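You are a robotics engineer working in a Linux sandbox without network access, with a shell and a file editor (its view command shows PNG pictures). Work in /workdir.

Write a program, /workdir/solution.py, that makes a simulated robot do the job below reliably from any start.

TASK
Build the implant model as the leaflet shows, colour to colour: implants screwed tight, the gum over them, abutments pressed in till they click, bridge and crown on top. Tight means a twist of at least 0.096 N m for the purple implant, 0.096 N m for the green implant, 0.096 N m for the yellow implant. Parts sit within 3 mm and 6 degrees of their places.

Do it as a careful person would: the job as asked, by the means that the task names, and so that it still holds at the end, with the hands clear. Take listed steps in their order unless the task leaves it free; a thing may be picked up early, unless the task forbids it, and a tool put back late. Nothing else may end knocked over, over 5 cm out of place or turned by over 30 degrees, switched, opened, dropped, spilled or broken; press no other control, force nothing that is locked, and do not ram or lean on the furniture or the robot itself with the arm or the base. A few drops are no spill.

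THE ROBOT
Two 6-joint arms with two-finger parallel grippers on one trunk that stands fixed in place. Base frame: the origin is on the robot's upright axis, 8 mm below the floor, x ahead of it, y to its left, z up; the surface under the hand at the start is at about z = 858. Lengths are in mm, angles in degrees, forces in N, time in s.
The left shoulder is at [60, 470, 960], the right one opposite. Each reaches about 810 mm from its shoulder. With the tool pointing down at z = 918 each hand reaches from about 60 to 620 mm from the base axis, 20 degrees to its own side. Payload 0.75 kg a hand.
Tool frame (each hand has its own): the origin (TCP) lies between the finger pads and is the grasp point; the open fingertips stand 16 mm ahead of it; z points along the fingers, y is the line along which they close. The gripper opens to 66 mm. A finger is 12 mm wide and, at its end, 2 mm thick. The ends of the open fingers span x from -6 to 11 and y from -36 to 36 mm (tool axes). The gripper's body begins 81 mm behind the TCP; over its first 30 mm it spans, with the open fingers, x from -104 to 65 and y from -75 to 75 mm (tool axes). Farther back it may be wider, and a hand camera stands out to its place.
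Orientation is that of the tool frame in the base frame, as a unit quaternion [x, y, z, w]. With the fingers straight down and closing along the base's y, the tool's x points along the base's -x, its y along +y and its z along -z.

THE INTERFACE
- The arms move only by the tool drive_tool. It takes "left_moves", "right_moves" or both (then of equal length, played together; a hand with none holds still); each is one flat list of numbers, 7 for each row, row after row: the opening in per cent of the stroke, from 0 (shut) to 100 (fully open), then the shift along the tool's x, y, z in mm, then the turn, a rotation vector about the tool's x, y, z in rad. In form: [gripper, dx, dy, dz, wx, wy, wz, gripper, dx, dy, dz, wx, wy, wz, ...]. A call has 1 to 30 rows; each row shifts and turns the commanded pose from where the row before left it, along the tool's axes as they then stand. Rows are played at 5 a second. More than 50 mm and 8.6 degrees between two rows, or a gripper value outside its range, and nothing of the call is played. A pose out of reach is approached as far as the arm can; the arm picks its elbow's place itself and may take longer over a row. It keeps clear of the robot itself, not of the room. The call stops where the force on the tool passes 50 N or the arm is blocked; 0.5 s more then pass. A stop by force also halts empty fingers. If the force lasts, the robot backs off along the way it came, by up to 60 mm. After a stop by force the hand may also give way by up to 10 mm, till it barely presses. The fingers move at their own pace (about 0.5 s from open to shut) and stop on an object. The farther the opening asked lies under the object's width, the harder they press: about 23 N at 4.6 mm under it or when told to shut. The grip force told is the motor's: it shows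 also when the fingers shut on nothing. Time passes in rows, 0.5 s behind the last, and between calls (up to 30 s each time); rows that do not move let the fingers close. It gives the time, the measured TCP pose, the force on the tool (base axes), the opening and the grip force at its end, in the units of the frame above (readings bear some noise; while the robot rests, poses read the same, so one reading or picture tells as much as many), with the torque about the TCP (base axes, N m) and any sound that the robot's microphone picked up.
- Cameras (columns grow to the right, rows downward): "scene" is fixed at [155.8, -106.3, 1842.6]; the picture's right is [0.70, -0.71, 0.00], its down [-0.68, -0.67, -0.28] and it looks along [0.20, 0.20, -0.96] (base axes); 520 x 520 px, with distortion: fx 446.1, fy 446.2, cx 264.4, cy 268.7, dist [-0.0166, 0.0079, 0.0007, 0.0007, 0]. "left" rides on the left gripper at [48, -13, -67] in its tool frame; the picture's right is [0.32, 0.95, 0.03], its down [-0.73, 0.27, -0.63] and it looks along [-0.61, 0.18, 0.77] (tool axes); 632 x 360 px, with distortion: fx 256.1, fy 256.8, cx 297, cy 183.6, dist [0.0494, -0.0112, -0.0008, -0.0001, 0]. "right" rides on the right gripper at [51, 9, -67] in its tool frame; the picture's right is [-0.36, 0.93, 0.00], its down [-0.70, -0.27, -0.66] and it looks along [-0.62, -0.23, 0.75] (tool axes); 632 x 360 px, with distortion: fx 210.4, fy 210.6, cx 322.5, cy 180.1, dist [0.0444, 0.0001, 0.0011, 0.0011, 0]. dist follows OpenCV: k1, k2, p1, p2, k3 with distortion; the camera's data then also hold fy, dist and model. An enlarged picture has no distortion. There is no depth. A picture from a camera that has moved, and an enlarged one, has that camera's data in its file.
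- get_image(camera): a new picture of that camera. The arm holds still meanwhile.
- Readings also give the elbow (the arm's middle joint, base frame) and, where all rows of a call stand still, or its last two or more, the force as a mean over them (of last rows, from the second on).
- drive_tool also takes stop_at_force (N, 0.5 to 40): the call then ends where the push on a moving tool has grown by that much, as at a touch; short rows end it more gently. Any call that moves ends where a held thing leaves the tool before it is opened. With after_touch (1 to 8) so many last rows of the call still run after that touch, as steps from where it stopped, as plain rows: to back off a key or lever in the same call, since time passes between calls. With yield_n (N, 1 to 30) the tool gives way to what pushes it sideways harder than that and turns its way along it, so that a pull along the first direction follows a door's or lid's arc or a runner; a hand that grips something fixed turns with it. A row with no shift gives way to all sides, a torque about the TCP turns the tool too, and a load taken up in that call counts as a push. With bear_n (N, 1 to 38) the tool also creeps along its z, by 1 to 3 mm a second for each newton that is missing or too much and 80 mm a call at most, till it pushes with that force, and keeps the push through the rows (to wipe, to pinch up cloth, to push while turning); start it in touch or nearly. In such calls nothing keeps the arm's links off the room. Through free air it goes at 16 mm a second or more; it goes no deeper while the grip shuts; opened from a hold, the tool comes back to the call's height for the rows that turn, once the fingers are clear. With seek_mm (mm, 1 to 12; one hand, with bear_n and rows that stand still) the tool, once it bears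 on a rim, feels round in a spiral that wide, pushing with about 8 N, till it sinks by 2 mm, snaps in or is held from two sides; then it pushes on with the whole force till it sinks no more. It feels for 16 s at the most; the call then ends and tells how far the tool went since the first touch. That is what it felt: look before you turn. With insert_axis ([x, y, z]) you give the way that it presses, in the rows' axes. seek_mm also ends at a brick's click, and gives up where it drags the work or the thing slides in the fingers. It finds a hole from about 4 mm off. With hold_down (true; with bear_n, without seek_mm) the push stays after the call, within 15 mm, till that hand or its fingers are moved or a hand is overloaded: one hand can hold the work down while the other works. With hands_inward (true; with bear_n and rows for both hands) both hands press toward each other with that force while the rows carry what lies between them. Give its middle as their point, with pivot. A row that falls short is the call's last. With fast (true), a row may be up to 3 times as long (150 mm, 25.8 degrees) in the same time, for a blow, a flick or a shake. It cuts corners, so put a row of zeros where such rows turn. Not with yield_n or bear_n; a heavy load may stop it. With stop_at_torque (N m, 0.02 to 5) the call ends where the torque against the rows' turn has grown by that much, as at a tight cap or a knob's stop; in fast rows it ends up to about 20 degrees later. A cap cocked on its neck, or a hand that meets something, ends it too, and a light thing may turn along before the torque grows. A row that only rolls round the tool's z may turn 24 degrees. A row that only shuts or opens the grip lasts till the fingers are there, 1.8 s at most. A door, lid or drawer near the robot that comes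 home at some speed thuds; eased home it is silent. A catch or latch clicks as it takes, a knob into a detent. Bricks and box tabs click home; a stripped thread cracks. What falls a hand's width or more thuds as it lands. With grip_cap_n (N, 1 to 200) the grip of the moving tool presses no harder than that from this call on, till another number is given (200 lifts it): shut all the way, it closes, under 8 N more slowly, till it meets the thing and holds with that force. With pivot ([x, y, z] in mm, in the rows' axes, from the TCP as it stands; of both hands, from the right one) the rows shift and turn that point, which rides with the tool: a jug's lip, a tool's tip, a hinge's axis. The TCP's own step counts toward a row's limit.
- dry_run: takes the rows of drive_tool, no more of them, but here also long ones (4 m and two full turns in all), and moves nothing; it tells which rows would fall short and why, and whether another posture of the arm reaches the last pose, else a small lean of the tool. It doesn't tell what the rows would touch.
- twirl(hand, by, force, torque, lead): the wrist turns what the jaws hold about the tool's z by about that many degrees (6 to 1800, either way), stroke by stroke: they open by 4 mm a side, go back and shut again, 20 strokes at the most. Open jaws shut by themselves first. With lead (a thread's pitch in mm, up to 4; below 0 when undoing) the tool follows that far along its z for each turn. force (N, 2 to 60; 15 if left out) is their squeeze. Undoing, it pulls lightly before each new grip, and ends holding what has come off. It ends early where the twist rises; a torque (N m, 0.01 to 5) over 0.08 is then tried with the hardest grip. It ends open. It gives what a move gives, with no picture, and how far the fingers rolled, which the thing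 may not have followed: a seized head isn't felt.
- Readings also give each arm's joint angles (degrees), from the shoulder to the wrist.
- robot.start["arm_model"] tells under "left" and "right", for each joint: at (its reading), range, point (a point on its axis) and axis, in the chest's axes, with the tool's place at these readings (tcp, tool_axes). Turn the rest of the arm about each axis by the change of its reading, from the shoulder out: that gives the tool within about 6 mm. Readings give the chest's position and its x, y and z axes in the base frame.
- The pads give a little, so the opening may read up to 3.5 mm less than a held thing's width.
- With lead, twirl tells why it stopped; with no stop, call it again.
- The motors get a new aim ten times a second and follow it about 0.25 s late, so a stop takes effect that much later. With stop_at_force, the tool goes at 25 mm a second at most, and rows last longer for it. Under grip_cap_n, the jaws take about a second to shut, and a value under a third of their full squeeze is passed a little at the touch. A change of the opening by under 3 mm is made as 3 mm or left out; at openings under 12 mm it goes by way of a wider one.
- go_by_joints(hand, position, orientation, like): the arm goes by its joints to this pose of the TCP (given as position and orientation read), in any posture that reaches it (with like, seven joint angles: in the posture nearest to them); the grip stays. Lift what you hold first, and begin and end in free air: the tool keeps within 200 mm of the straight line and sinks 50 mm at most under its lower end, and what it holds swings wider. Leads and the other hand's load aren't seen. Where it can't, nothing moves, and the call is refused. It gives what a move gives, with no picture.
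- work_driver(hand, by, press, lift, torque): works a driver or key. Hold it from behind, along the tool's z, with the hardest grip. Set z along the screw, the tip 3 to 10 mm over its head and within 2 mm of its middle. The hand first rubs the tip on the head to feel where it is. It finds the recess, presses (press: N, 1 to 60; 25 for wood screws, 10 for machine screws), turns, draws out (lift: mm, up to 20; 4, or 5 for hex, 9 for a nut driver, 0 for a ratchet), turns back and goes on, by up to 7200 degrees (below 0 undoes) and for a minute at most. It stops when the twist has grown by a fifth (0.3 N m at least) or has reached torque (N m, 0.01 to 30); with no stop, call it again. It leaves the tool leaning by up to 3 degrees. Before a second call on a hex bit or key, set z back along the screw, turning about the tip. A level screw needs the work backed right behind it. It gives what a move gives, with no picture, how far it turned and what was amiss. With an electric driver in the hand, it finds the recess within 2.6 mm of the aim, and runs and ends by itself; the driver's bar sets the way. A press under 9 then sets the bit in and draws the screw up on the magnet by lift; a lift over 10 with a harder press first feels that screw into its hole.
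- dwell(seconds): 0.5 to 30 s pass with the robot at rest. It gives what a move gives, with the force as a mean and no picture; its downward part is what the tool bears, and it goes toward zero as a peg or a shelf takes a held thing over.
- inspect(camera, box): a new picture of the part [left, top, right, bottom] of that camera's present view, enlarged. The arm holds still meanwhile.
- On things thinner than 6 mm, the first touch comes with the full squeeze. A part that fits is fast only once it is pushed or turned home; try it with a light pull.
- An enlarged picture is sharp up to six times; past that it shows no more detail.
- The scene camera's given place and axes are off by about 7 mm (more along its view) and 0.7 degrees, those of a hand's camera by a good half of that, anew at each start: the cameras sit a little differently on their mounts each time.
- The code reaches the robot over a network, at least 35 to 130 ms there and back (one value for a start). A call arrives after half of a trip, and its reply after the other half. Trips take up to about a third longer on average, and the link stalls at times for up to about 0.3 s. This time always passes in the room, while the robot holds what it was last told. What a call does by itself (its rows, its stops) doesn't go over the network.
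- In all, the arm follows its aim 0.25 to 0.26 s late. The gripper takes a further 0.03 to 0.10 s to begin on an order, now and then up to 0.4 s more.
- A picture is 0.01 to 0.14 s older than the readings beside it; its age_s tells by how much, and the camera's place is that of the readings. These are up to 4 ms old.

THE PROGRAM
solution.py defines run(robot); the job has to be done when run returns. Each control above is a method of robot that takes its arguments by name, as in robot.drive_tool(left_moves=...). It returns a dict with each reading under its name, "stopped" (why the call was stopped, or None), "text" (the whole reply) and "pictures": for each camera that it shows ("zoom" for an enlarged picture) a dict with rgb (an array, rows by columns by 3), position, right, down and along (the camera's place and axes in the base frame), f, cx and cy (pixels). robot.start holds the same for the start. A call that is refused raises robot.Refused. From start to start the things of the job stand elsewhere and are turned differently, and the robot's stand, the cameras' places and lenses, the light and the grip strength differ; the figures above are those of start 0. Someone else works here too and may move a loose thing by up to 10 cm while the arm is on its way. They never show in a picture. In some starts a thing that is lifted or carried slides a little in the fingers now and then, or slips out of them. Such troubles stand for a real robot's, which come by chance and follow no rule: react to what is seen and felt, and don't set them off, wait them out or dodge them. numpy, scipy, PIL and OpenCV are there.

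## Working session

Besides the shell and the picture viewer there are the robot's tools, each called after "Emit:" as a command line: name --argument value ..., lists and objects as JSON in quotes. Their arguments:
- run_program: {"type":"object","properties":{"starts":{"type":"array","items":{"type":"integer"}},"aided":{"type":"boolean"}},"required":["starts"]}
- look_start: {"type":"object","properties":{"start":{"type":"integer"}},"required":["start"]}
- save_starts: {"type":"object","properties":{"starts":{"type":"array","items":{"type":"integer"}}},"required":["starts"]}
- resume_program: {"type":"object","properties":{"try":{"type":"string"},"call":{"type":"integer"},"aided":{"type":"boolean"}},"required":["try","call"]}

Start 0 reads:
clock: 0.0
left_position: [265.7, 117.5, 1084.2]
left_orientation: [0.0, 1.0, 0.006, -0.004]
left_contact_force: [-0.3, 0.0, 0.1]
left_moment: [0.01, -0.04, 0.02]
left_gripper_width: 66.0
left_grip_force: 0.1
left_joint angles: [59.7, 10.6, 0.0, 71.7, 0.1, 98.6, 59.7]
left_elbow: [116.9, 372.0, 1243.9]
right_position: [272.7, -99.6, 1110.6]
right_orientation: [0.001, 1.0, -0.005, -0.003]
right_contact_force: [-0.5, -0.4, -1.3]
right_moment: [-0.02, 0.0, 0.0]
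right_gripper_width: 66.0
right_grip_force: 0.0
right_joint angles: [60.1, 16.1, 0.0, 58.7, 0.0, 105.9, 60.1]
right_elbow: [130.1, -348.0, 1231.9]
chest position: [-0.0, -0.2, 959.7]
chest axes: [[1.0, 0.0, 0.0], [0.0, 1.0, 0.0], [0.0, 0.0, 1.0]]
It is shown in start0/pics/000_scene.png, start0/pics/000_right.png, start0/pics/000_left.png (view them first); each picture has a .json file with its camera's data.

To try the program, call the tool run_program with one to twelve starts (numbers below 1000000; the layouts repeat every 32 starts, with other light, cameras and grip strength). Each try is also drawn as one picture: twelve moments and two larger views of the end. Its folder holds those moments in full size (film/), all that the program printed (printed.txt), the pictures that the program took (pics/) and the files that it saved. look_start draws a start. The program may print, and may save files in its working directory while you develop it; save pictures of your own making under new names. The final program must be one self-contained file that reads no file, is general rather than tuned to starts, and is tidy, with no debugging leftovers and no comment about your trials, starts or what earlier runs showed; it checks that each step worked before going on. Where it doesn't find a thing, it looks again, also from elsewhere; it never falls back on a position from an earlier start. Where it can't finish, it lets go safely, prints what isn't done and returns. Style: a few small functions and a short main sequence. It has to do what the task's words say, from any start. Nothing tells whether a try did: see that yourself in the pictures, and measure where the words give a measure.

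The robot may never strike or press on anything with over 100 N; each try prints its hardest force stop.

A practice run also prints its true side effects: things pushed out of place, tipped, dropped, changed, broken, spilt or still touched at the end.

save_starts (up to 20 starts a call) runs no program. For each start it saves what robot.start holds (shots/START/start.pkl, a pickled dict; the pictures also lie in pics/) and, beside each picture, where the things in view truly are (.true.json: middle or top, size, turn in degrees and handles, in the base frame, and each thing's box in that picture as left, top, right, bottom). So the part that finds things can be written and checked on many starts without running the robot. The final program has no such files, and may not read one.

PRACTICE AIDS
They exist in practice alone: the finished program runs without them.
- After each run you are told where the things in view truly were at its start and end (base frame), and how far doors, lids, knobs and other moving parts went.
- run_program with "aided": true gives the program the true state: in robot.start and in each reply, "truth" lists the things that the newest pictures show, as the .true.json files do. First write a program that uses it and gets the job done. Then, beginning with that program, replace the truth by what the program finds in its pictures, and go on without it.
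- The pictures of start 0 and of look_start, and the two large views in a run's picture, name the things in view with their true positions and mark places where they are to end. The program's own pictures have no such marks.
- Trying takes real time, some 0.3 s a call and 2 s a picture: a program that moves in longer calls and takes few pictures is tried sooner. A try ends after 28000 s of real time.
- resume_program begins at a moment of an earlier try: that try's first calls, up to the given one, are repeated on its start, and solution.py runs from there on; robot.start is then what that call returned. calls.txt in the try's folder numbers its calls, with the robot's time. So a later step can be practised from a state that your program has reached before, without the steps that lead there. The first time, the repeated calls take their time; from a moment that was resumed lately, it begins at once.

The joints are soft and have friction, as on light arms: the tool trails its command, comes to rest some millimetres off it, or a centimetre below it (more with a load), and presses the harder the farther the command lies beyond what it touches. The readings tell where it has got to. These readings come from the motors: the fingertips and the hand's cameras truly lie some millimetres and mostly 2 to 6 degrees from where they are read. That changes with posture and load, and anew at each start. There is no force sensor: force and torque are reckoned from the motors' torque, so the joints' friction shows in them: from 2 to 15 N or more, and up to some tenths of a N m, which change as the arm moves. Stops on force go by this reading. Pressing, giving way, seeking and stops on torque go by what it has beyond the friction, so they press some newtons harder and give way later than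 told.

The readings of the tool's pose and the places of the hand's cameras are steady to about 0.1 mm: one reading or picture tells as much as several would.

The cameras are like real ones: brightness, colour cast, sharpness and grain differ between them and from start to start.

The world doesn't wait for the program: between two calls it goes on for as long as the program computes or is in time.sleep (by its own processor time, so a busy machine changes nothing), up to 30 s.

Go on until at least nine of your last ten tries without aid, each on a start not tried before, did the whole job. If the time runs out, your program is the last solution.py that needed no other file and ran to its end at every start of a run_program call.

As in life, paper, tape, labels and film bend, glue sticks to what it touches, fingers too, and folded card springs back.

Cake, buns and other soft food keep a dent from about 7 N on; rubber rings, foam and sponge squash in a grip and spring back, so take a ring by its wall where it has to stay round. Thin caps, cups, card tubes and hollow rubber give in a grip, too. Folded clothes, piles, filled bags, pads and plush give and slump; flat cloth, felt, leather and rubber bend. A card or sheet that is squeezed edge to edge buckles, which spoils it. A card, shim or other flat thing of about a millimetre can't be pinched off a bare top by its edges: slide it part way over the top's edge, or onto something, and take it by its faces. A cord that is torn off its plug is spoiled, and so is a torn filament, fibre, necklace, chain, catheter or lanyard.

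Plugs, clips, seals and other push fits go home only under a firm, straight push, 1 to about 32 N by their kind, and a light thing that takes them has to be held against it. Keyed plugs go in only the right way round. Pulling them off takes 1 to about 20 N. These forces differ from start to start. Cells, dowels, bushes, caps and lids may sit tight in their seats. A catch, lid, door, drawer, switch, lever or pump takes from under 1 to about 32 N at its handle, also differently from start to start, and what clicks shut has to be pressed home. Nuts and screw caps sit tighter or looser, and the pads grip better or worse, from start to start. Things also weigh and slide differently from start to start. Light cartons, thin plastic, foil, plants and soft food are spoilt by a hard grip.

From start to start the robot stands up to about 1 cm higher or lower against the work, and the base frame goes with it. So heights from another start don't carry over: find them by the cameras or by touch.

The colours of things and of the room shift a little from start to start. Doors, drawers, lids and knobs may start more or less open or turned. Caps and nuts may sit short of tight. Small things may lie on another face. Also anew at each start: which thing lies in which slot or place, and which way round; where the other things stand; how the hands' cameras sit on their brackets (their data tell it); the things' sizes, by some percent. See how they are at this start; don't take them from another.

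```bash
cd /workdir; ls -laR . | head -50; cat start0/pics/*.json; nproc; free -g
```

```text
.:
total 16
drwxr-xr-x  4 agent agent 4096 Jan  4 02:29 .
drwxr-xr-x 22 root  root  4096 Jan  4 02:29 ..
drwxr-xr-x  2 agent agent 4096 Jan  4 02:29 pics
drwxr-xr-x  3 agent agent 4096 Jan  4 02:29 start0

./pics:
total 8
drwxr-xr-x 2 agent agent 4096 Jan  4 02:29 .
drwxr-xr-x 4 agent agent 4096 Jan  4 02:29 ..

./start0:
total 12
drwxr-xr-x 3 agent agent 4096 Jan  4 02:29 .
drwxr-xr-x 4 agent agent 4096 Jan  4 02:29 ..
drwxr-xr-x 2 agent agent 4096 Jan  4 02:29 pics

./start0/pics:
total 1036
drwxr-xr-x 2 agent agent   4096 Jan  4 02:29 .
drwxr-xr-x 3 agent agent   4096 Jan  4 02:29 ..
-rw-r--r-- 1 agent agent    275 Jan  1  1970 000_left.json
-rw-r--r-- 1 agent agent 291532 Jan  1  1970 000_left.png
-rw-r--r-- 1 agent agent    274 Jan  1  1970 000_right.json
-rw-r--r-- 1 agent agent 308183 Jan  1  1970 000_right.png
-rw-r--r-- 1 agent agent    274 Jan  1  1970 000_scene.json
-rw-r--r-- 1 agent agent 430873 Jan  1  1970 000_scene.png
{"position": [218.0, 103.5, 1150.8], "right": [-0.32, 0.9472, -0.0173], "down": [0.7314, 0.2585, 0.6311], "along": [0.6023, 0.1892, -0.7755], "f": 256.1, "cx": 297.0, "cy": 183.6, "fy": 256.8, "dist": [0.0494, -0.0112, -0.0008, -0.0001, 0], "model": "radial", "age_s": 0.036}{"position": [223.2, -88.5, 1177.9], "right": [0.3594, 0.9331, -0.0078], "down": [0.704, -0.2656, 0.6587], "along": [0.6126, -0.2424, -0.7524], "f": 210.4, "cx": 322.5, "cy": 180.1, "fy": 210.6, "dist": [0.0444, 0.0001, 0.0011, 0.0011, 0], "model": "radial", "age_s": 0.016}{"position": [155.8, -106.3, 1842.6], "right": [0.7012, -0.713, 0.0], "down": [-0.6848, -0.6734, -0.2786], "along": [0.1986, 0.1953, -0.9604], "f": 446.1, "cx": 264.4, "cy": 268.7, "fy": 446.2, "dist": [-0.0166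, 0.0079, 0.0007, 0.0007, 0], "model": "radial", "age_s": 0.028}2
               total        used        free      shared  buff/cache   available
Mem:               3           0           3           0           0           3
Swap:              0           0           0
```

View /workdir/start0/pics/000_scene.png

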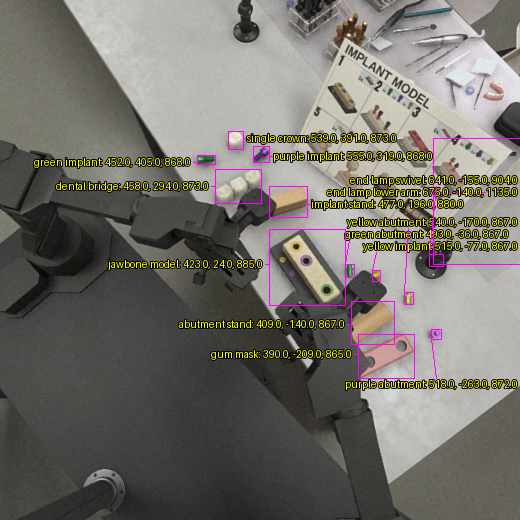

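View /workdir/start0/pics/000_right.png

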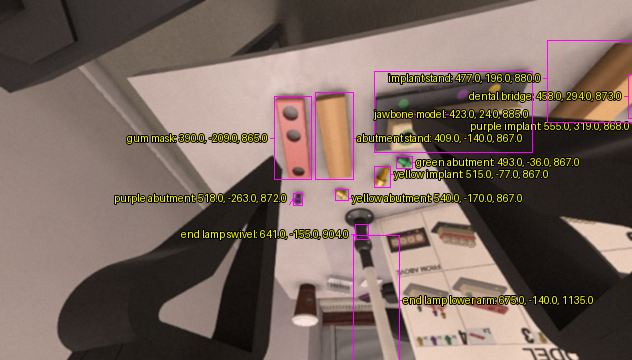

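View /workdir/start0/pics/000_left.png

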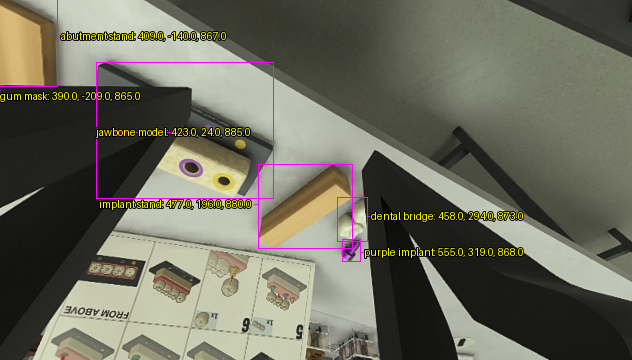

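Emit:
save_starts --starts '[0,1,2,3,4,5,6,7,8,9,10,11,12,13,14,15]'

```text
shots/0: start.pkl, pics/000_scene.true.json, pics/000_right.true.json, pics/000_left.true.json
shots/1: start.pkl, pics/000_scene.true.json, pics/000_right.true.json, pics/000_left.true.json
shots/2: start.pkl, pics/000_scene.true.json, pics/000_right.true.json, pics/000_left.true.json
shots/3: start.pkl, 
shots/4: start.pkl, pics/000_scene.true.json, pics/000_right.true.json, pics/000_left.true.json
shots/5: start.pkl, pics/000_scene.true.json, pics/000_right.true.json, pics/000_left.true.json
shots/6: start.pkl, pics/000_scene.true.json, pics/000_right.true.json, pics/000_left.true.json
shots/7: start.pkl, pics/000_scene.true.json, pics/000_right.true.json, pics/000_left.true.json
shots/8: start.pkl, pics/000_scene.true.json, pics/000_right.true.json, pics/000_left.true.json
shots/9: start.pkl, pics/000_scene.true.json, pics/000_right.true.json, pics/000_left.true.json
shots/10: start.pkl, pics/000_scene.true.json, pics/000_right.true.json, pics/000_left.true.json
shots/11: start.pkl, pics/000_scene.true.json, pics/000_right.true.json, pics/000_left.true.json
shots/12: start.pkl, pics/000_scene.true.json, pics/000_right.true.json, pics/000_left.true.json
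shots/13: start.pkl, pics/000_scene.true.json, pics/000_right.true.json, pics/000_left.true.json
shots/14: start.pkl, pics/000_scene.true.json, pics/000_right.true.json, pics/000_left.true.json
shots/15: start.pkl, pics/000_scene.true.json, pics/000_right.true.json, pics/000_left.true.json
```

Emit:
look_start --start 1

```text
clock: 0.0
left_position: [299.7, 469.5, 1147.4]
left_orientation: [0.001, 1.0, 0.0, -0.005]
left_contact_force: [-1.3, -0.9, 0.9]
left_moment: [0.0, -0.02, 0.02]
left_gripper_width: 66.0
left_grip_force: 0.0
left_joint angles: [0.1, -19.9, 0.0, 93.5, 0.0, 107.0, 0.0]
left_elbow: [14.0, 470.2, 1261.9]
right_position: [313.9, -277.0, 1150.6]
right_orientation: [0.0, 1.0, -0.003, -0.005]
right_contact_force: [0.1, 0.4, 0.2]
right_moment: [-0.02, 0.05, -0.02]
right_gripper_width: 66.0
right_grip_force: 0.0
right_joint angles: [37.2, -4.9, 0.0, 78.1, 0.0, 107.4, 37.1]
right_elbow: [87.0, -450.0, 1263.7]
chest position: [-0.2, 0.1, 960.0]
chest axes: [[1.0, 0.0, 0.0], [0.0, 1.0, 0.0], [0.0, 0.0, 1.0]]
pictures: runs/002_start1/pics/000_scene.png, runs/002_start1/pics/000_right.png, runs/002_start1/pics/000_left.png
```

```bash
cd /workdir; ls shots/0 shots/0/pics shots/3 shots/3/pics; cat shots/0/pics/000_scene.true.json; python3 -c "
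import pickle
d=pickle.load(open('shots/0/start.pkl','rb'))
for k,v in d.items():
    if k=='pictures':
        for c,p in v.items():
            print(c,{a:(b if a!='rgb' else b.shape) for a,b in p.items()})
    else: print(k,repr(v))
"; python3 --version; pip list 2>/dev/null; which gcc g++ cc
```

```text
shots/0:
pics
start.pkl

shots/0/pics:
000_left.json
000_left.png
000_left.true.json
000_right.json
000_right.png
000_right.true.json
000_scene.json
000_scene.png
000_scene.true.json

shots/3:
pics
start.pkl

shots/3/pics:
000_left.json
000_left.png
000_right.json
000_right.png
000_scene.json
000_scene.png
{"time_s": 0.0, "things": [{"name": "gum mask", "centre": [390.0, -209.0, 865.0], "size": [160.0, 45.0, 14.0], "yaw": -19.0, "tilt": 0, "foot_top_z": [858.0, 872.0], "box": [358, 334, 414, 378]}, {"name": "single crown", "centre": [539.0, 391.0, 873.0], "size": [35.0, 35.0, 31.0], "yaw": 174.0, "tilt": 0, "foot_top_z": [858.0, 889.0], "box": [228, 131, 243, 149]}, {"name": "dental bridge", "centre": [458.0, 294.0, 873.0], "size": [118.0, 35.0, 31.0], "yaw": 167.0, "tilt": 0, "foot_top_z": [858.0, 889.0], "box": [215, 169, 261, 203]}, {"name": "purple implant", "centre": [555.0, 319.0, 868.0], "size": [22.0, 22.0, 41.0], "yaw": 125.0, "tilt": 81, "foot_top_z": [852.0, 884.0], "box": [253, 146, 269, 162]}, {"name": "green implant", "centre": [452.0, 405.0, 868.0], "size": [22.0, 22.0, 41.0], "yaw": -105.0, "tilt": 83, "foot_top_z": [852.0, 885.0], "box": [197, 155, 215, 164]}, {"name": "yellow implant", "centre": [515.0, -77.0, 867.0], "size": [22.0, 22.0, 41.0], "yaw": 75.0, "tilt": 79, "foot_top_z": [849.0, 886.0], "box": [372, 270, 380, 281]}, {"name": "green abutment", "centre": [493.0, -36.0, 867.0], "size": [20.0, 20.0, 28.0], "yaw": 179.0, "tilt": 104, "foot_top_z":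 [852.0, 883.0], "box": [345, 264, 354, 277]}, {"name": "yellow abutment", "centre": [540.0, -170.0, 867.0], "size": [20.0, 20.0, 28.0], "yaw": -8.0, "tilt": 103, "foot_top_z": [851.0, 882.0], "box": [404, 292, 413, 304]}, {"name": "purple abutment", "centre": [518.0, -263.0, 872.0], "size": [20.0, 20.0, 28.0], "yaw": -44.0, "tilt": 180, "foot_top_z": [858.0, 886.0], "box": [431, 329, 441, 339]}, {"name": "jawbone model", "centre": [423.0, 24.0, 885.0], "size": [196.0, 93.0, 53.0], "yaw": -101.0, "tilt": 0, "foot_top_z": [858.0, 911.0], "box": [269, 229, 345, 305]}, {"name": "abutment stand", "centre": [409.0, -140.0, 867.0], "size": [45.0, 156.0, 19.0], "yaw": -101.0, "tilt": 180, "foot_top_z": [858.0, 877.0], "box": [351, 301, 394, 344]}, {"name": "implant stand", "centre": [477.0, 196.0, 880.0], "size": [45.0, 156.0, 34.0], "yaw": 64.0, "tilt": 90, "foot_top_z": [858.0, 903.0], "box": [269, 186, 307, 217]}, {"name": "end lamp lower arm", "centre": [675.0, -140.0, 1135.0], "moves": "turns", "axis": [0.4, -0.92, 0.0], "pivot": [641.0, -155.0, 933.0], "now": 0.0, "shut_open": [-30.0, 30.0], "box": [433, 138, 537, 264]}, {"name": "end lamp swivel", "centre": [641.0, -155.0, 904.0], "moves": "turns", "axis": [0.0, 0.0, 1.0], "pivot": [641.0, -155.0, 858.0], "now": 0.0, "shut_open": [-70.0, 70.0], "box": [429, 254, 443, 266]}]}stopped None
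text 'clock: 0.0\nleft_position: [265.7, 117.5, 1084.2]\nleft_orientation: [0.0, 1.0, 0.006, -0.004]\nleft_contact_force: [-0.3, 0.0, 0.1]\nleft_moment: [0.01, -0.04, 0.02]\nleft_gripper_width: 66.0\nleft_grip_force: 0.1\nleft_joint angles: [59.7, 10.6, 0.0, 71.7, 0.1, 98.6, 59.7]\nleft_elbow: [116.9, 372.0, 1243.9]\nright_position: [272.7, -99.6, 1110.6]\nright_orientation: [0.001, 1.0, -0.005, -0.003]\nright_contact_force: [-0.5, -0.4, -1.3]\nright_moment: [-0.02, 0.0, 0.0]\nright_gripper_width: 66.0\nright_grip_force: 0.0\nright_joint angles: [60.1, 16.1, 0.0, 58.7, 0.0, 105.9, 60.1]\nright_elbow: [130.1, -348.0, 1231.9]\nchest position: [-0.0, -0.2, 959.7]\nchest axes: [[1.0, 0.0, 0.0], [0.0, 1.0, 0.0], [0.0, 0.0, 1.0]]'
clock 0.0
left_position [265.7, 117.5, 1084.2]
left_orientation [0.0, 1.0, 0.006, -0.004]
left_contact_force [-0.3, 0.0, 0.1]
left_moment [0.01, -0.04, 0.02]
left_gripper_width 66.0
left_grip_force 0.1
left_joint angles [59.7, 10.6, 0.0, 71.7, 0.1, 98.6, 59.7]
left_elbow [116.9, 372.0, 1243.9]
right_position [272.7, -99.6, 1110.6]
right_orientation [0.001, 1.0, -0.005, -0.003]
right_contact_force [-0.5, -0.4, -1.3]
right_moment [-0.02, 0.0, 0.0]
right_gripper_width 66.0
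right_grip_force 0.0
right_joint angles [60.1, 16.1, 0.0, 58.7, 0.0, 105.9, 60.1]
right_elbow [130.1, -348.0, 1231.9]
chest position [-0.0, -0.2, 959.7]
chest axes [[1.0, 0.0, 0.0], [0.0, 1.0, 0.0], [0.0, 0.0, 1.0]]
scene {'position': array([ 155.8, -106.3, 1842.6]), 'right': array([ 0.7012, -0.713 ,  0.    ]), 'down': array([-0.6848, -0.6734, -0.2786]), 'along': array([ 0.1986,  0.1953, -0.9604]), 'f': 446.1, 'cx': 264.4, 'cy': 268.7, 'fy': 446.2, 'dist': array([-0.0166,  0.0079,  0.0007,  0.0007,  0.    ]), 'model': 'radial', 'age_s': 0.028, 'rgb': (520, 520, 3)}
right {'position': array([ 223.2,  -88.5, 1177.9]), 'right': array([ 0.3594,  0.9331, -0.0078]), 'down': array([ 0.704 , -0.2656,  0.6587]), 'along': array([ 0.6126, -0.2424, -0.7524]), 'f': 210.4, 'cx': 322.5, 'cy': 180.1, 'fy': 210.6, 'dist': array([0.0444, 0.0001, 0.0011, 0.0011, 0.    ]), 'model': 'radial', 'age_s': 0.016, 'rgb': (360, 632, 3)}
left {'position': array([ 218. ,  103.5, 1150.8]), 'right': array([-0.32  ,  0.9472, -0.0173]), 'down': array([0.7314, 0.2585, 0.6311]), 'along': array([ 0.6023,  0.1892, -0.7755]), 'f': 256.1, 'cx': 297.0, 'cy': 183.6, 'fy': 256.8, 'dist': array([ 0.0494, -0.0112, -0.0008, -0.0001,  0.    ]), 'model': 'radial', 'age_s': 0.036, 'rgb': (360, 632, 3)}
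arm_model {'left': {'at': [59.74, 10.65, 0.0, 71.67, 0.06, 98.57, 59.7], 'range': [[-175.0, 175.0], [-104.0, 70.0], [0.0, 0.0], [2.0, 178.0], [-175.0, 175.0], [-105.0, 126.0], [-175.0, 175.0]], 'point': [[60.0, 470.0, -48.1], [60.0, 470.0, 0.0], [60.0, 470.0, 0.0], [117.4, 371.6, 283.8], [217.3, 200.4, 310.6], [267.3, 114.8, 323.9], [266.4, 116.1, 219.2]], 'axis': [[0.0, 0.0, -1.0], [0.8637, 0.504, 0.0], [0.0, 0.0, 0.0], [0.8637, 0.504, 0.0], [-0.4995, 0.856, -0.1336], [0.8638, 0.5039, -0.001], [0.0087, -0.0129, 0.9999]], 'slides': [False, False, False, False, False, False, False], 'tcp': [265.6, 117.4, 124.2], 'tool_axes': [[-1.0, 0.0, 0.0079], [0.0001, 0.9999, 0.0129], [-0.0079, 0.0129, -0.9999]]}, 'right': {'at': [60.11, 16.07, 0.0, 58.72, 0.02, 105.95, 60.13], 'range': [[-175.0, 175.0], [-104.0, 70.0], [0.0, 0.0], [2.0, 178.0], [-175.0, 175.0], [-105.0, 126.0], [-175.0, 175.0]], 'point': [[60.0, -470.0, -48.0], [60.0, -470.0, 0.0], [60.0, -470.0, 0.0], [129.9, -348.4, 271.8], [226.1, -181.0, 324.2], [274.1, -97.4, 350.5], [273.4, -98.5, 245.7]], 'axis': [[0.0, 0.0, 1.0], [-0.867, 0.4983, 0.0], [0.0, 0.0, 0.0], [-0.867, 0.4983, 0.0], [0.4808, 0.8367, 0.2623], [-0.8671, 0.4982, 0.0004], [-0.0068, -0.0111, -0.9999]], 'slides': [False, False, False, False, False, False, False], 'tcp': [272.9, -99.6, 150.7], 'tool_axes': [[-1.0, 0.001, 0.006], [0.0009, 0.9999, -0.0111], [-0.006, -0.0111, -0.9999]]}}
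Python 3.13.15which: no gcc in (/usr/local/sbin:/usr/local/bin:/usr/sbin:/usr/bin:/sbin:/bin)
which: no g++ in (/usr/local/sbin:/usr/local/bin:/usr/sbin:/usr/bin:/sbin:/bin)
which: no cc in (/usr/local/sbin:/usr/local/bin:/usr/sbin:/usr/bin:/sbin:/bin)
```

View /workdir/runs/002_start1/pics/000_scene.png

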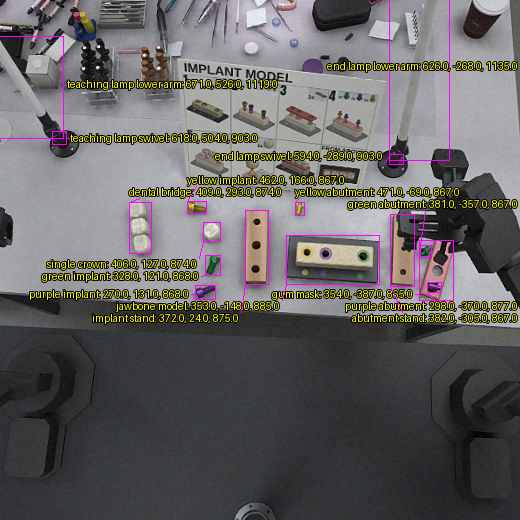

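Emit:
save_starts --starts '[16,17,18,19,20,21]'

```text
shots/16: start.pkl, pics/000_scene.true.json, pics/000_right.true.json, pics/000_left.true.json
shots/17: start.pkl, pics/000_scene.true.json, pics/000_right.true.json, pics/000_left.true.json
shots/18: start.pkl, pics/000_scene.true.json, pics/000_right.true.json, pics/000_left.true.json
shots/19: start.pkl, pics/000_scene.true.json, pics/000_right.true.json, pics/000_left.true.json
shots/20: start.pkl, pics/000_scene.true.json, pics/000_right.true.json, pics/000_left.true.json
shots/21: start.pkl, pics/000_scene.true.json, pics/000_right.true.json, pics/000_left.true.json
```

```bash
cd /workdir; mkdir -p tmp; cat > tools_montage.py <<'E'
import pickle,sys,cv2,numpy as np
for g in range(0,22,6):
    ims=[]
    for s in range(g,g+6):
        try:
            d=pickle.load(open(f'shots/{s}/start.pkl','rb'))
            im=d['pictures']['scene']['rgb'][:,:,::-1].copy()
            print(s,im.shape,d['pictures']['scene']['position'],d['pictures']['scene']['f'],d['left_position'],d['right_position'],[ (d['pictures'][c]['f'],d['pictures'][c]['rgb'].shape) for c in('left','right')])
        except Exception as e: im=np.zeros((520,520,3),np.uint8)
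        im=cv2.resize(im,(640,640),interpolation=cv2.INTER_CUBIC)
        cv2.putText(im,str(s),(10,30),0,1,(0,255,255),2)
        ims.append(im)
    cv2.imwrite(f'tmp/m{g}.png',np.vstack([np.hstack(ims[:3]),np.hstack(ims[3:])]))
E
python3 tools_montage.py
python3 - <<'E'
import json,os
for s in range(22):
    p=f'/workdir/shots/{s}/pics/000_scene.true.json'
    if not os.path.exists(p): continue
    print('--',s)
    print('; '.join(f"{t['name'][:10]} {[int(v) for v in t['centre']]} y{int(t['yaw'])} t{t['tilt']}" for t in json.load(open(p))['things'] if 'size' in t))
E
python3 -c "
import numpy,scipy,cv2,PIL;print(numpy.__version__,scipy.__version__,cv2.__version__)
import pkgutil;print([m.name for m in pkgutil.iter_modules() if 'site-packages' in str(m.module_finder)])"
```

```text
0 (520, 520, 3) [ 155.8 -106.3 1842.6] 446.1 [265.7, 117.5, 1084.2] [272.7, -99.6, 1110.6] [(256.1, (360, 632, 3)), (210.4, (360, 632, 3))]
1 (520, 520, 3) [  66.6  -31.7 1963.1] 500.4 [299.7, 469.5, 1147.4] [313.9, -277.0, 1150.6] [(216.9, (360, 632, 3)), (240.4, (360, 632, 3))]
2 (520, 520, 3) [ 128.8   42.1 1933.1] 499.8 [275.6, 92.3, 1084.2] [308.7, -173.5, 1085.0] [(204.2, (360, 632, 3)), (217.3, (360, 632, 3))]
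3 (520, 520, 3) [  72.6 -769.4 1313.1] 652.3 [269.4, 108.6, 1080.5] [268.2, -110.5, 1117.4] [(210.4, (360, 632, 3)), (215.4, (360, 632, 3))]
4 (520, 520, 3) [ -67.3  -71.5 2214.9] 652.3 [262.6, 124.8, 1079.6] [281.1, -73.0, 1079.8] [(236.5, (360, 632, 3)), (202.8, (360, 632, 3))]
5 (520, 520, 3) [   5.2  340.7 2168.2] 674.1 [278.8, 82.7, 1080.6] [305.5, -179.6, 1110.7] [(210.2, (360, 632, 3)), (258.9, (360, 632, 3))]
6 (520, 520, 3) [ 169.4  -60.2 1910.1] 504.3 [289.9, 22.8, 1069.5] [392.7, -344.6, 1071.9] [(231.5, (360, 632, 3)), (248.9, (360, 632, 3))]
7 (520, 520, 3) [ 161.6  679.4 1507. ] 574.6 [284.6, 59.2, 1079.3] [263.7, -121.0, 1121.3] [(248.1, (360, 632, 3)), (230.7, (360, 632, 3))]
8 (520, 520, 3) [ 301.2 -318.7 1860.1] 514.2 [287.8, 38.7, 1068.2] [307.2, -177.7, 1125.8] [(235.4, (360, 632, 3)), (209.4, (360, 632, 3))]
9 (520, 520, 3) [ 313.8  733.  1476.4] 591.1 [281.0, 73.3, 1075.1] [307.7, -176.8, 1075.8] [(212.9, (360, 632, 3)), (232.2, (360, 632, 3))]
10 (520, 520, 3) [ -23.3  321.1 2168.8] 654.1 [282.2, 69.2, 1083.4] [262.6, -123.4, 1104.5] [(258.1, (360, 632, 3)), (253.6, (360, 632, 3))]
11 (520, 520, 3) [ 297.4  738.9 1698.4] 551.8 [300.2, 469.9, 1151.8] [272.4, -226.1, 1156.0] [(234.9, (360, 632, 3)), (228.1, (360, 632, 3))]
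12 (520, 520, 3) [ -82.3  105.9 2286.7] 489.1 [270.3, 105.5, 1072.8] [331.6, -714.6, 1081.2] [(246.1, (360, 632, 3)), (257.2, (360, 632, 3))]
13 (520, 520, 3) [ 216.3   71.  1899. ] 493.2 [270.0, 106.9, 1080.7] [274.3, -93.5, 1080.5] [(245.6, (360, 632, 3)), (204.2, (360, 632, 3))]
14 (520, 520, 3) [  21.7  408.4 2128.9] 678.8 [276.5, 90.6, 1086.5] [270.9, -104.0, 1085.6] [(242.5, (360, 632, 3)), (226.3, (360, 632, 3))]
15 (520, 520, 3) [  31.   369.3 2169.5] 665.5 [281.7, 72.4, 1074.4] [298.9, -191.2, 1114.5] [(249.8, (360, 632, 3)), (227.5, (360, 632, 3))]
16 (520, 520, 3) [ -81.9 -462.1 1700.2] 509.4 [282.5, 67.6, 1100.9] [355.9, -219.9, 1073.0] [(200.9, (360, 632, 3)), (217.4, (360, 632, 3))]
17 (520, 520, 3) [  77.5  -78.7 1927.6] 381.1 [395.9, 470.4, 1102.7] [318.7, -442.4, 1106.6] [(245.5, (360, 632, 3)), (237.7, (360, 632, 3))]
18 (520, 520, 3) [-232.9 -931.3 2265.4] 678.8 [285.1, 56.2, 1101.4] [424.7, -341.8, 1071.1] [(250.3, (360, 632, 3)), (212.9, (360, 632, 3))]
19 (520, 520, 3) [  92.9  724.7 1469.7] 555.4 [285.3, 55.7, 1074.7] [305.9, -178.4, 1075.5] [(250.5, (360, 632, 3)), (236.3, (360, 632, 3))]
20 (520, 520, 3) [1.0000e+00 3.6980e+02 2.1967e+03] 678.8 [263.9, 121.1, 1083.7] [311.4, -169.1, 1084.9] [(235.6, (360, 632, 3)), (213.4, (360, 632, 3))]
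21 (520, 520, 3) [ 190.4   62.6 1888.6] 464.8 [281.4, 69.8, 1077.8] [258.7, -132.1, 1108.9] [(249.0, (360, 632, 3)), (207.4, (360, 632, 3))]
-- 0
gum mask [390, -209, 865] y-19 t0; single cro [539, 391, 873] y174 t0; dental bri [458, 294, 873] y167 t0; purple imp [555, 319, 868] y125 t81; green impl [452, 405, 868] y-105 t83; yellow imp [515, -77, 867] y75 t79; green abut [493, -36, 867] y179 t104; yellow abu [540, -170, 867] y-8 t103; purple abu [518, -263, 872] y-44 t180; jawbone mo [423, 24, 885] y-101 t0; abutment s [409, -140, 867] y-101 t180; implant st [477, 196, 880] y64 t90
-- 1
gum mask [354, -387, 865] y-18 t0; single cro [406, 127, 874] y-45 t0; dental bri [409, 293, 874] y14 t0; purple imp [270, 131, 868] y-137 t81; green impl [328, 121, 868] y149 t83; yellow imp [462, 166, 867] y-92 t79; green abut [381, -357, 867] y-141 t103; yellow abu [471, -69, 867] y42 t103; purple abu [298, -370, 877] y166 t90; abutment s [382, -305, 867] y-93 t0; jawbone mo [353, -148, 885] y-92 t0; implant st [372, 24, 875] y-89 t0
-- 2
gum mask [507, -304, 864] y-167 t0; single cro [536, 131, 873] y-135 t0; dental bri [382, 352, 873] y172 t0; purple imp [468, 98, 867] y52 t81; green impl [412, 203, 868] y170 t83; yellow imp [392, 294, 867] y-86 t79; green abut [347, -274, 866] y147 t103; yellow abu [539, 71, 867] y95 t104; purple abu [463, 20, 867] y-117 t104; abutment s [387, -197, 880] y-121 t90; implant st [379, 116, 874] y-93 t0; jawbone mo [385, -45, 884] y-102 t0; implant mo [671, 106, 983] y-97 t0
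-- 4
gum mask [405, -242, 859] y-21 t0; single cro [471, 443, 868] y-104 t0; dental bri [350, 362, 868] y80 t0; purple imp [522, 182, 862] y-169 t81; green impl [501, 268, 862] y35 t83; yellow imp [495, 40, 861] y-77 t79; green abut [545, -67, 861] y-134 t103; yellow abu [475, -202, 866] y-1 t180; purple abu [508, -131, 861] y-110 t103; abutment s [407, -128, 861] y-93 t0; jawbone mo [401, 33, 880] y-92 t0; implant st [425, 197, 869] y-89 t0; implant mo [657, 168, 978] y-96 t0
-- 5
gum mask [509, -274, 860] y13 t0; single cro [460, 287, 869] y103 t0; dental bri [398, 211, 869] y-5 t0; purple imp [399, 80, 863] y44 t81; green impl [355, 283, 863] y129 t83; yellow imp [457, 358, 863] y45 t79; green abut [392, -288, 862] y110 t103; yellow abu [480, -218, 866] y-50 t130; purple abu [606, -76, 862] y124 t103; implant st [406, 129, 870] y-75 t0; jawbone mo [451, -35, 880] y-80 t0; abutment s [496, -177, 863] y-73 t0; implant mo [662, 147, 978] y-88 t0
-- 6
gum mask [401, -402, 850] y-24 t0; single cro [530, 107, 859] y94 t0; dental bri [486, 244, 859] y-126 t0; purple imp [400, 3, 853] y-83 t81; green impl [554, -245, 854] y162 t83; yellow imp [436, 135, 853] y-22 t79; green abut [328, -246, 852] y-145 t103; yellow abu [405, -325, 858] y159 t172; purple abu [518, -145, 852] y-180 t103; abutment s [426, -292, 853] y-92 t0; implant st [493, 29, 861] y-112 t0; jawbone mo [439, -130, 871] y-100 t0; implant mo [712, -13, 972] y-94 t0
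-- 7
gum mask [405, -295, 859] y-2 t0; single cro [432, 319, 868] y17 t0; dental bri [492, 195, 868] y1 t0; purple imp [332, 35, 862] y-147 t81; green impl [530, 286, 863] y-61 t83; yellow imp [523, -60, 862] y147 t79; green abut [469, -243, 861] y-172 t103; yellow abu [482, 19, 861] y127 t103; purple abu [548, -277, 861] y-137 t103; jawbone mo [413, -46, 879] y-93 t0; implant st [445, 124, 875] y-168 t90; abutment s [406, -190, 862] y-91 t0; implant mo [676, 72, 982] y-95 t0
-- 8
gum mask [597, -315, 849] y-170 t0; single cro [467, 213, 858] y-25 t0; dental bri [561, 291, 858] y-71 t0; purple imp [406, 238, 852] y157 t81; green impl [404, -19, 852] y168 t83; yellow imp [425, -80, 852] y9 t79; green abut [633, -241, 851] y-130 t103; yellow abu [628, -59, 851] y46 t103; purple abu [464, -211, 851] y-5 t103; implant st [486, 84, 859] y-87 t0; jawbone mo [498, -85, 870] y-84 t0; abutment s [534, -248, 851] y-82 t0
-- 9
gum mask [376, -290, 855] y-8 t0; single cro [501, 162, 863] y143 t0; dental bri [506, 310, 863] y151 t0; purple imp [446, 226, 858] y-121 t81; green impl [525, -96, 858] y73 t83; yellow imp [387, 83, 857] y112 t79; green abut [535, 32, 862] y146 t180; yellow abu [346, -100, 862] y-85 t180; purple abu [317, -282, 860] y88 t50; abutment s [412, -224, 871] y-137 t90; jawbone mo [429, -60, 875] y-101 t0; implant st [476, 99, 865] y-101 t0
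-- 10
gum mask [390, -242, 864] y-13 t0; single cro [433, 348, 872] y22 t0; dental bri [341, 282, 872] y178 t0; purple imp [467, 292, 867] y51 t81; green impl [451, 79, 867] y-89 t83; yellow imp [329, 339, 866] y6 t79; green abut [514, -137, 865] y39 t103; yellow abu [474, -230, 871] y-97 t180; purple abu [397, -199, 865] y139 t103; jawbone mo [360, 35, 884] y-93 t0; implant st [388, 204, 874] y-85 t0; abutment s [443, -155, 866] y-110 t0; implant mo [612, 223, 986] y-90 t0
-- 11
gum mask [485, -407, 859] y156 t0; single cro [521, -121, 867] y-72 t0; dental bri [470, 304, 867] y17 t0; purple imp [445, 109, 861] y-52 t81; green impl [330, -131, 862] y113 t83; yellow imp [479, 185, 861] y-96 t79; green abut [383, -369, 865] y-20 t180; yellow abu [532, -308, 860] y150 t103; purple abu [531, -208, 861] y101 t104; abutment s [434, -298, 874] y-41 t90; jawbone mo [427, -126, 878] y-96 t0; implant st [458, 29, 874] y-157 t90
-- 12
gum mask [434, -254, 852] y-12 t0; single cro [390, 350, 861] y-116 t0; dental bri [470, 235, 861] y176 t0; purple imp [364, 277, 855] y85 t81; green impl [511, 347, 856] y-69 t83; yellow imp [355, 136, 855] y-150 t79; green abut [561, -237, 854] y-69 t103; yellow abu [534, -214, 855] y-144 t104; purple abu [523, -52, 854] y-93 t103; jawbone mo [424, -15, 873] y-93 t0; implant st [454, 164, 862] y-97 t0; abutment s [434, -175, 855] y-90 t0
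-- 13
gum mask [392, -259, 861] y-27 t0; single cro [431, 268, 870] y-147 t0; dental bri [550, -9, 870] y-110 t0; purple imp [442, 211, 864] y-20 t81; green impl [545, 318, 864] y82 t83; yellow imp [499, 377, 864] y113 t79; green abut [361, 47, 863] y-114 t103; yellow abu [471, -222, 863] y55 t103; purple abu [544, -89, 863] y52 t104; jawbone mo [438, -6, 881] y-101 t0; abutment s [453, -177, 864] y-94 t0; implant st [493, 157, 877] y-156 t90
-- 14
gum mask [435, -194, 866] y3 t0; single cro [359, 297, 875] y-161 t0; dental bri [480, 312, 875] y16 t0; purple imp [363, 411, 869] y-144 t81; green impl [541, 34, 869] y-166 t83; yellow imp [514, 141, 869] y143 t79; green abut [502, -148, 868] y2 t103; yellow abu [387, -163, 874] y-122 t155; purple abu [551, -18, 868] y67 t103; jawbone mo [419, 64, 886] y-84 t0; abutment s [432, -100, 868] y-93 t0; implant st [416, 225, 882] y22 t90; implant mo [685, 209, 984] y-90 t0
-- 15
gum mask [335, -337, 854] y0 t0; single cro [337, 179, 863] y162 t0; dental bri [462, 152, 863] y4 t0; purple imp [505, 330, 857] y56 t81; green impl [346, 278, 858] y-56 t83; yellow imp [494, -14, 857] y-134 t79; green abut [444, -295, 856] y-15 t103; yellow abu [497, -102, 856] y141 t103; purple abu [500, -189, 856] y-177 t103; implant st [418, 83, 864] y-105 t0; jawbone mo [391, -67, 874] y-100 t0; abutment s [389, -237, 857] y-86 t0; implant mo [645, 53, 976] y-94 t0
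-- 16
gum mask [459, -318, 853] y-16 t0; single cro [465, 366, 861] y-122 t0; dental bri [347, 178, 861] y-10 t0; purple imp [415, 107, 872] y17 t0; green impl [487, 234, 856] y150 t83; yellow imp [389, 274, 855] y4 t79; green abut [449, -169, 855] y93 t104; yellow abu [501, -251, 860] y21 t180; purple abu [437, -145, 855] y160 t103; abutment s [369, -227, 855] y-93 t0; jawbone mo [369, -63, 873] y-97 t0; implant st [416, 107, 863] y-90 t0; implant mo [622, 32, 969] y-93 t0
-- 17
gum mask [357, -385, 852] y10 t0; single cro [489, 216, 861] y146 t0; dental bri [405, 106, 861] y2 t0; purple imp [532, 153, 855] y63 t81; green impl [514, -66, 855] y-83 t83; yellow imp [520, 83, 855] y-175 t79; green abut [302, -348, 854] y-128 t103; yellow abu [278, -167, 854] y-110 t103; purple abu [467, -372, 854] y-147 t104; abutment s [382, -293, 854] y-98 t0; jawbone mo [397, -135, 872] y-104 t0
-- 18
gum mask [511, -378, 851] y7 t0; single cro [483, 157, 860] y-146 t0; dental bri [376, 171, 860] y-28 t0; purple imp [350, -85, 854] y-137 t81; green impl [516, 268, 855] y74 t83; yellow imp [335, 262, 854] y126 t79; green abut [521, -342, 853] y92 t103; yellow abu [549, -40, 854] y31 t104; purple abu [600, -303, 853] y-86 t103; abutment s [481, -299, 854] y-85 t0; implant st [432, 31, 861] y-76 t0; jawbone mo [438, -140, 871] y-84 t0; implant mo [681, 23, 975] y-85 t0
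-- 19
gum mask [438, -301, 855] y18 t0; single cro [433, 378, 864] y-140 t0; dental bri [440, 245, 864] y-141 t0; purple imp [307, 293, 858] y-121 t81; green impl [529, 54, 858] y88 t83; yellow imp [352, 372, 858] y-133 t79; green abut [421, -309, 868] y-170 t92; yellow abu [626, -115, 857] y87 t104; purple abu [569, -281, 862] y-114 t180; jawbone mo [420, -27, 875] y-85 t0; implant st [414, 145, 865] y-101 t0; abutment s [460, -185, 857] y-81 t0; implant mo [653, 193, 971] y-82 t0
-- 20
gum mask [508, -283, 863] y11 t0; single cro [306, 334, 872] y52 t0; dental bri [411, 238, 872] y7 t0; purple imp [491, 86, 867] y-59 t81; green impl [426, 391, 867] y-126 t83; yellow imp [497, 37, 866] y120 t79; green abut [423, -230, 866] y-52 t103; yellow abu [522, -171, 866] y-138 t103; purple abu [572, -274, 870] y122 t42; abutment s [420, -191, 866] y-87 t0; implant st [421, 133, 874] y-87 t0; jawbone mo [419, -36, 884] y-84 t0; implant mo [677, 106, 985] y-95 t0
-- 21
gum mask [372, -344, 857] y6 t0; single cro [636, 252, 866] y-11 t0; dental bri [538, 179, 866] y65 t0; purple imp [403, 156, 860] y-54 t81; green impl [508, 307, 861] y-64 t83; yellow imp [530, -1, 860] y56 t79; green abut [506, -167, 859] y164 t103; yellow abu [363, -11, 865] y-40 t180; purple abu [522, -300, 859] y-90 t103; implant st [457, 81, 874] y-21 t90; jawbone mo [414, -84, 878] y-104 t0; abutment s [394, -257, 860] y-85 t0; implant mo [688, -20, 980] y-107 t0
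2.3.5 1.16.1 4.12.0
['OpenGL', 'PIL', 'absl', 'etils', 'fsspec', 'glfw', 'importlib_resources', 'mujoco', 'numpy', 'scipy', 'typing_extensions', 'zipp']
```

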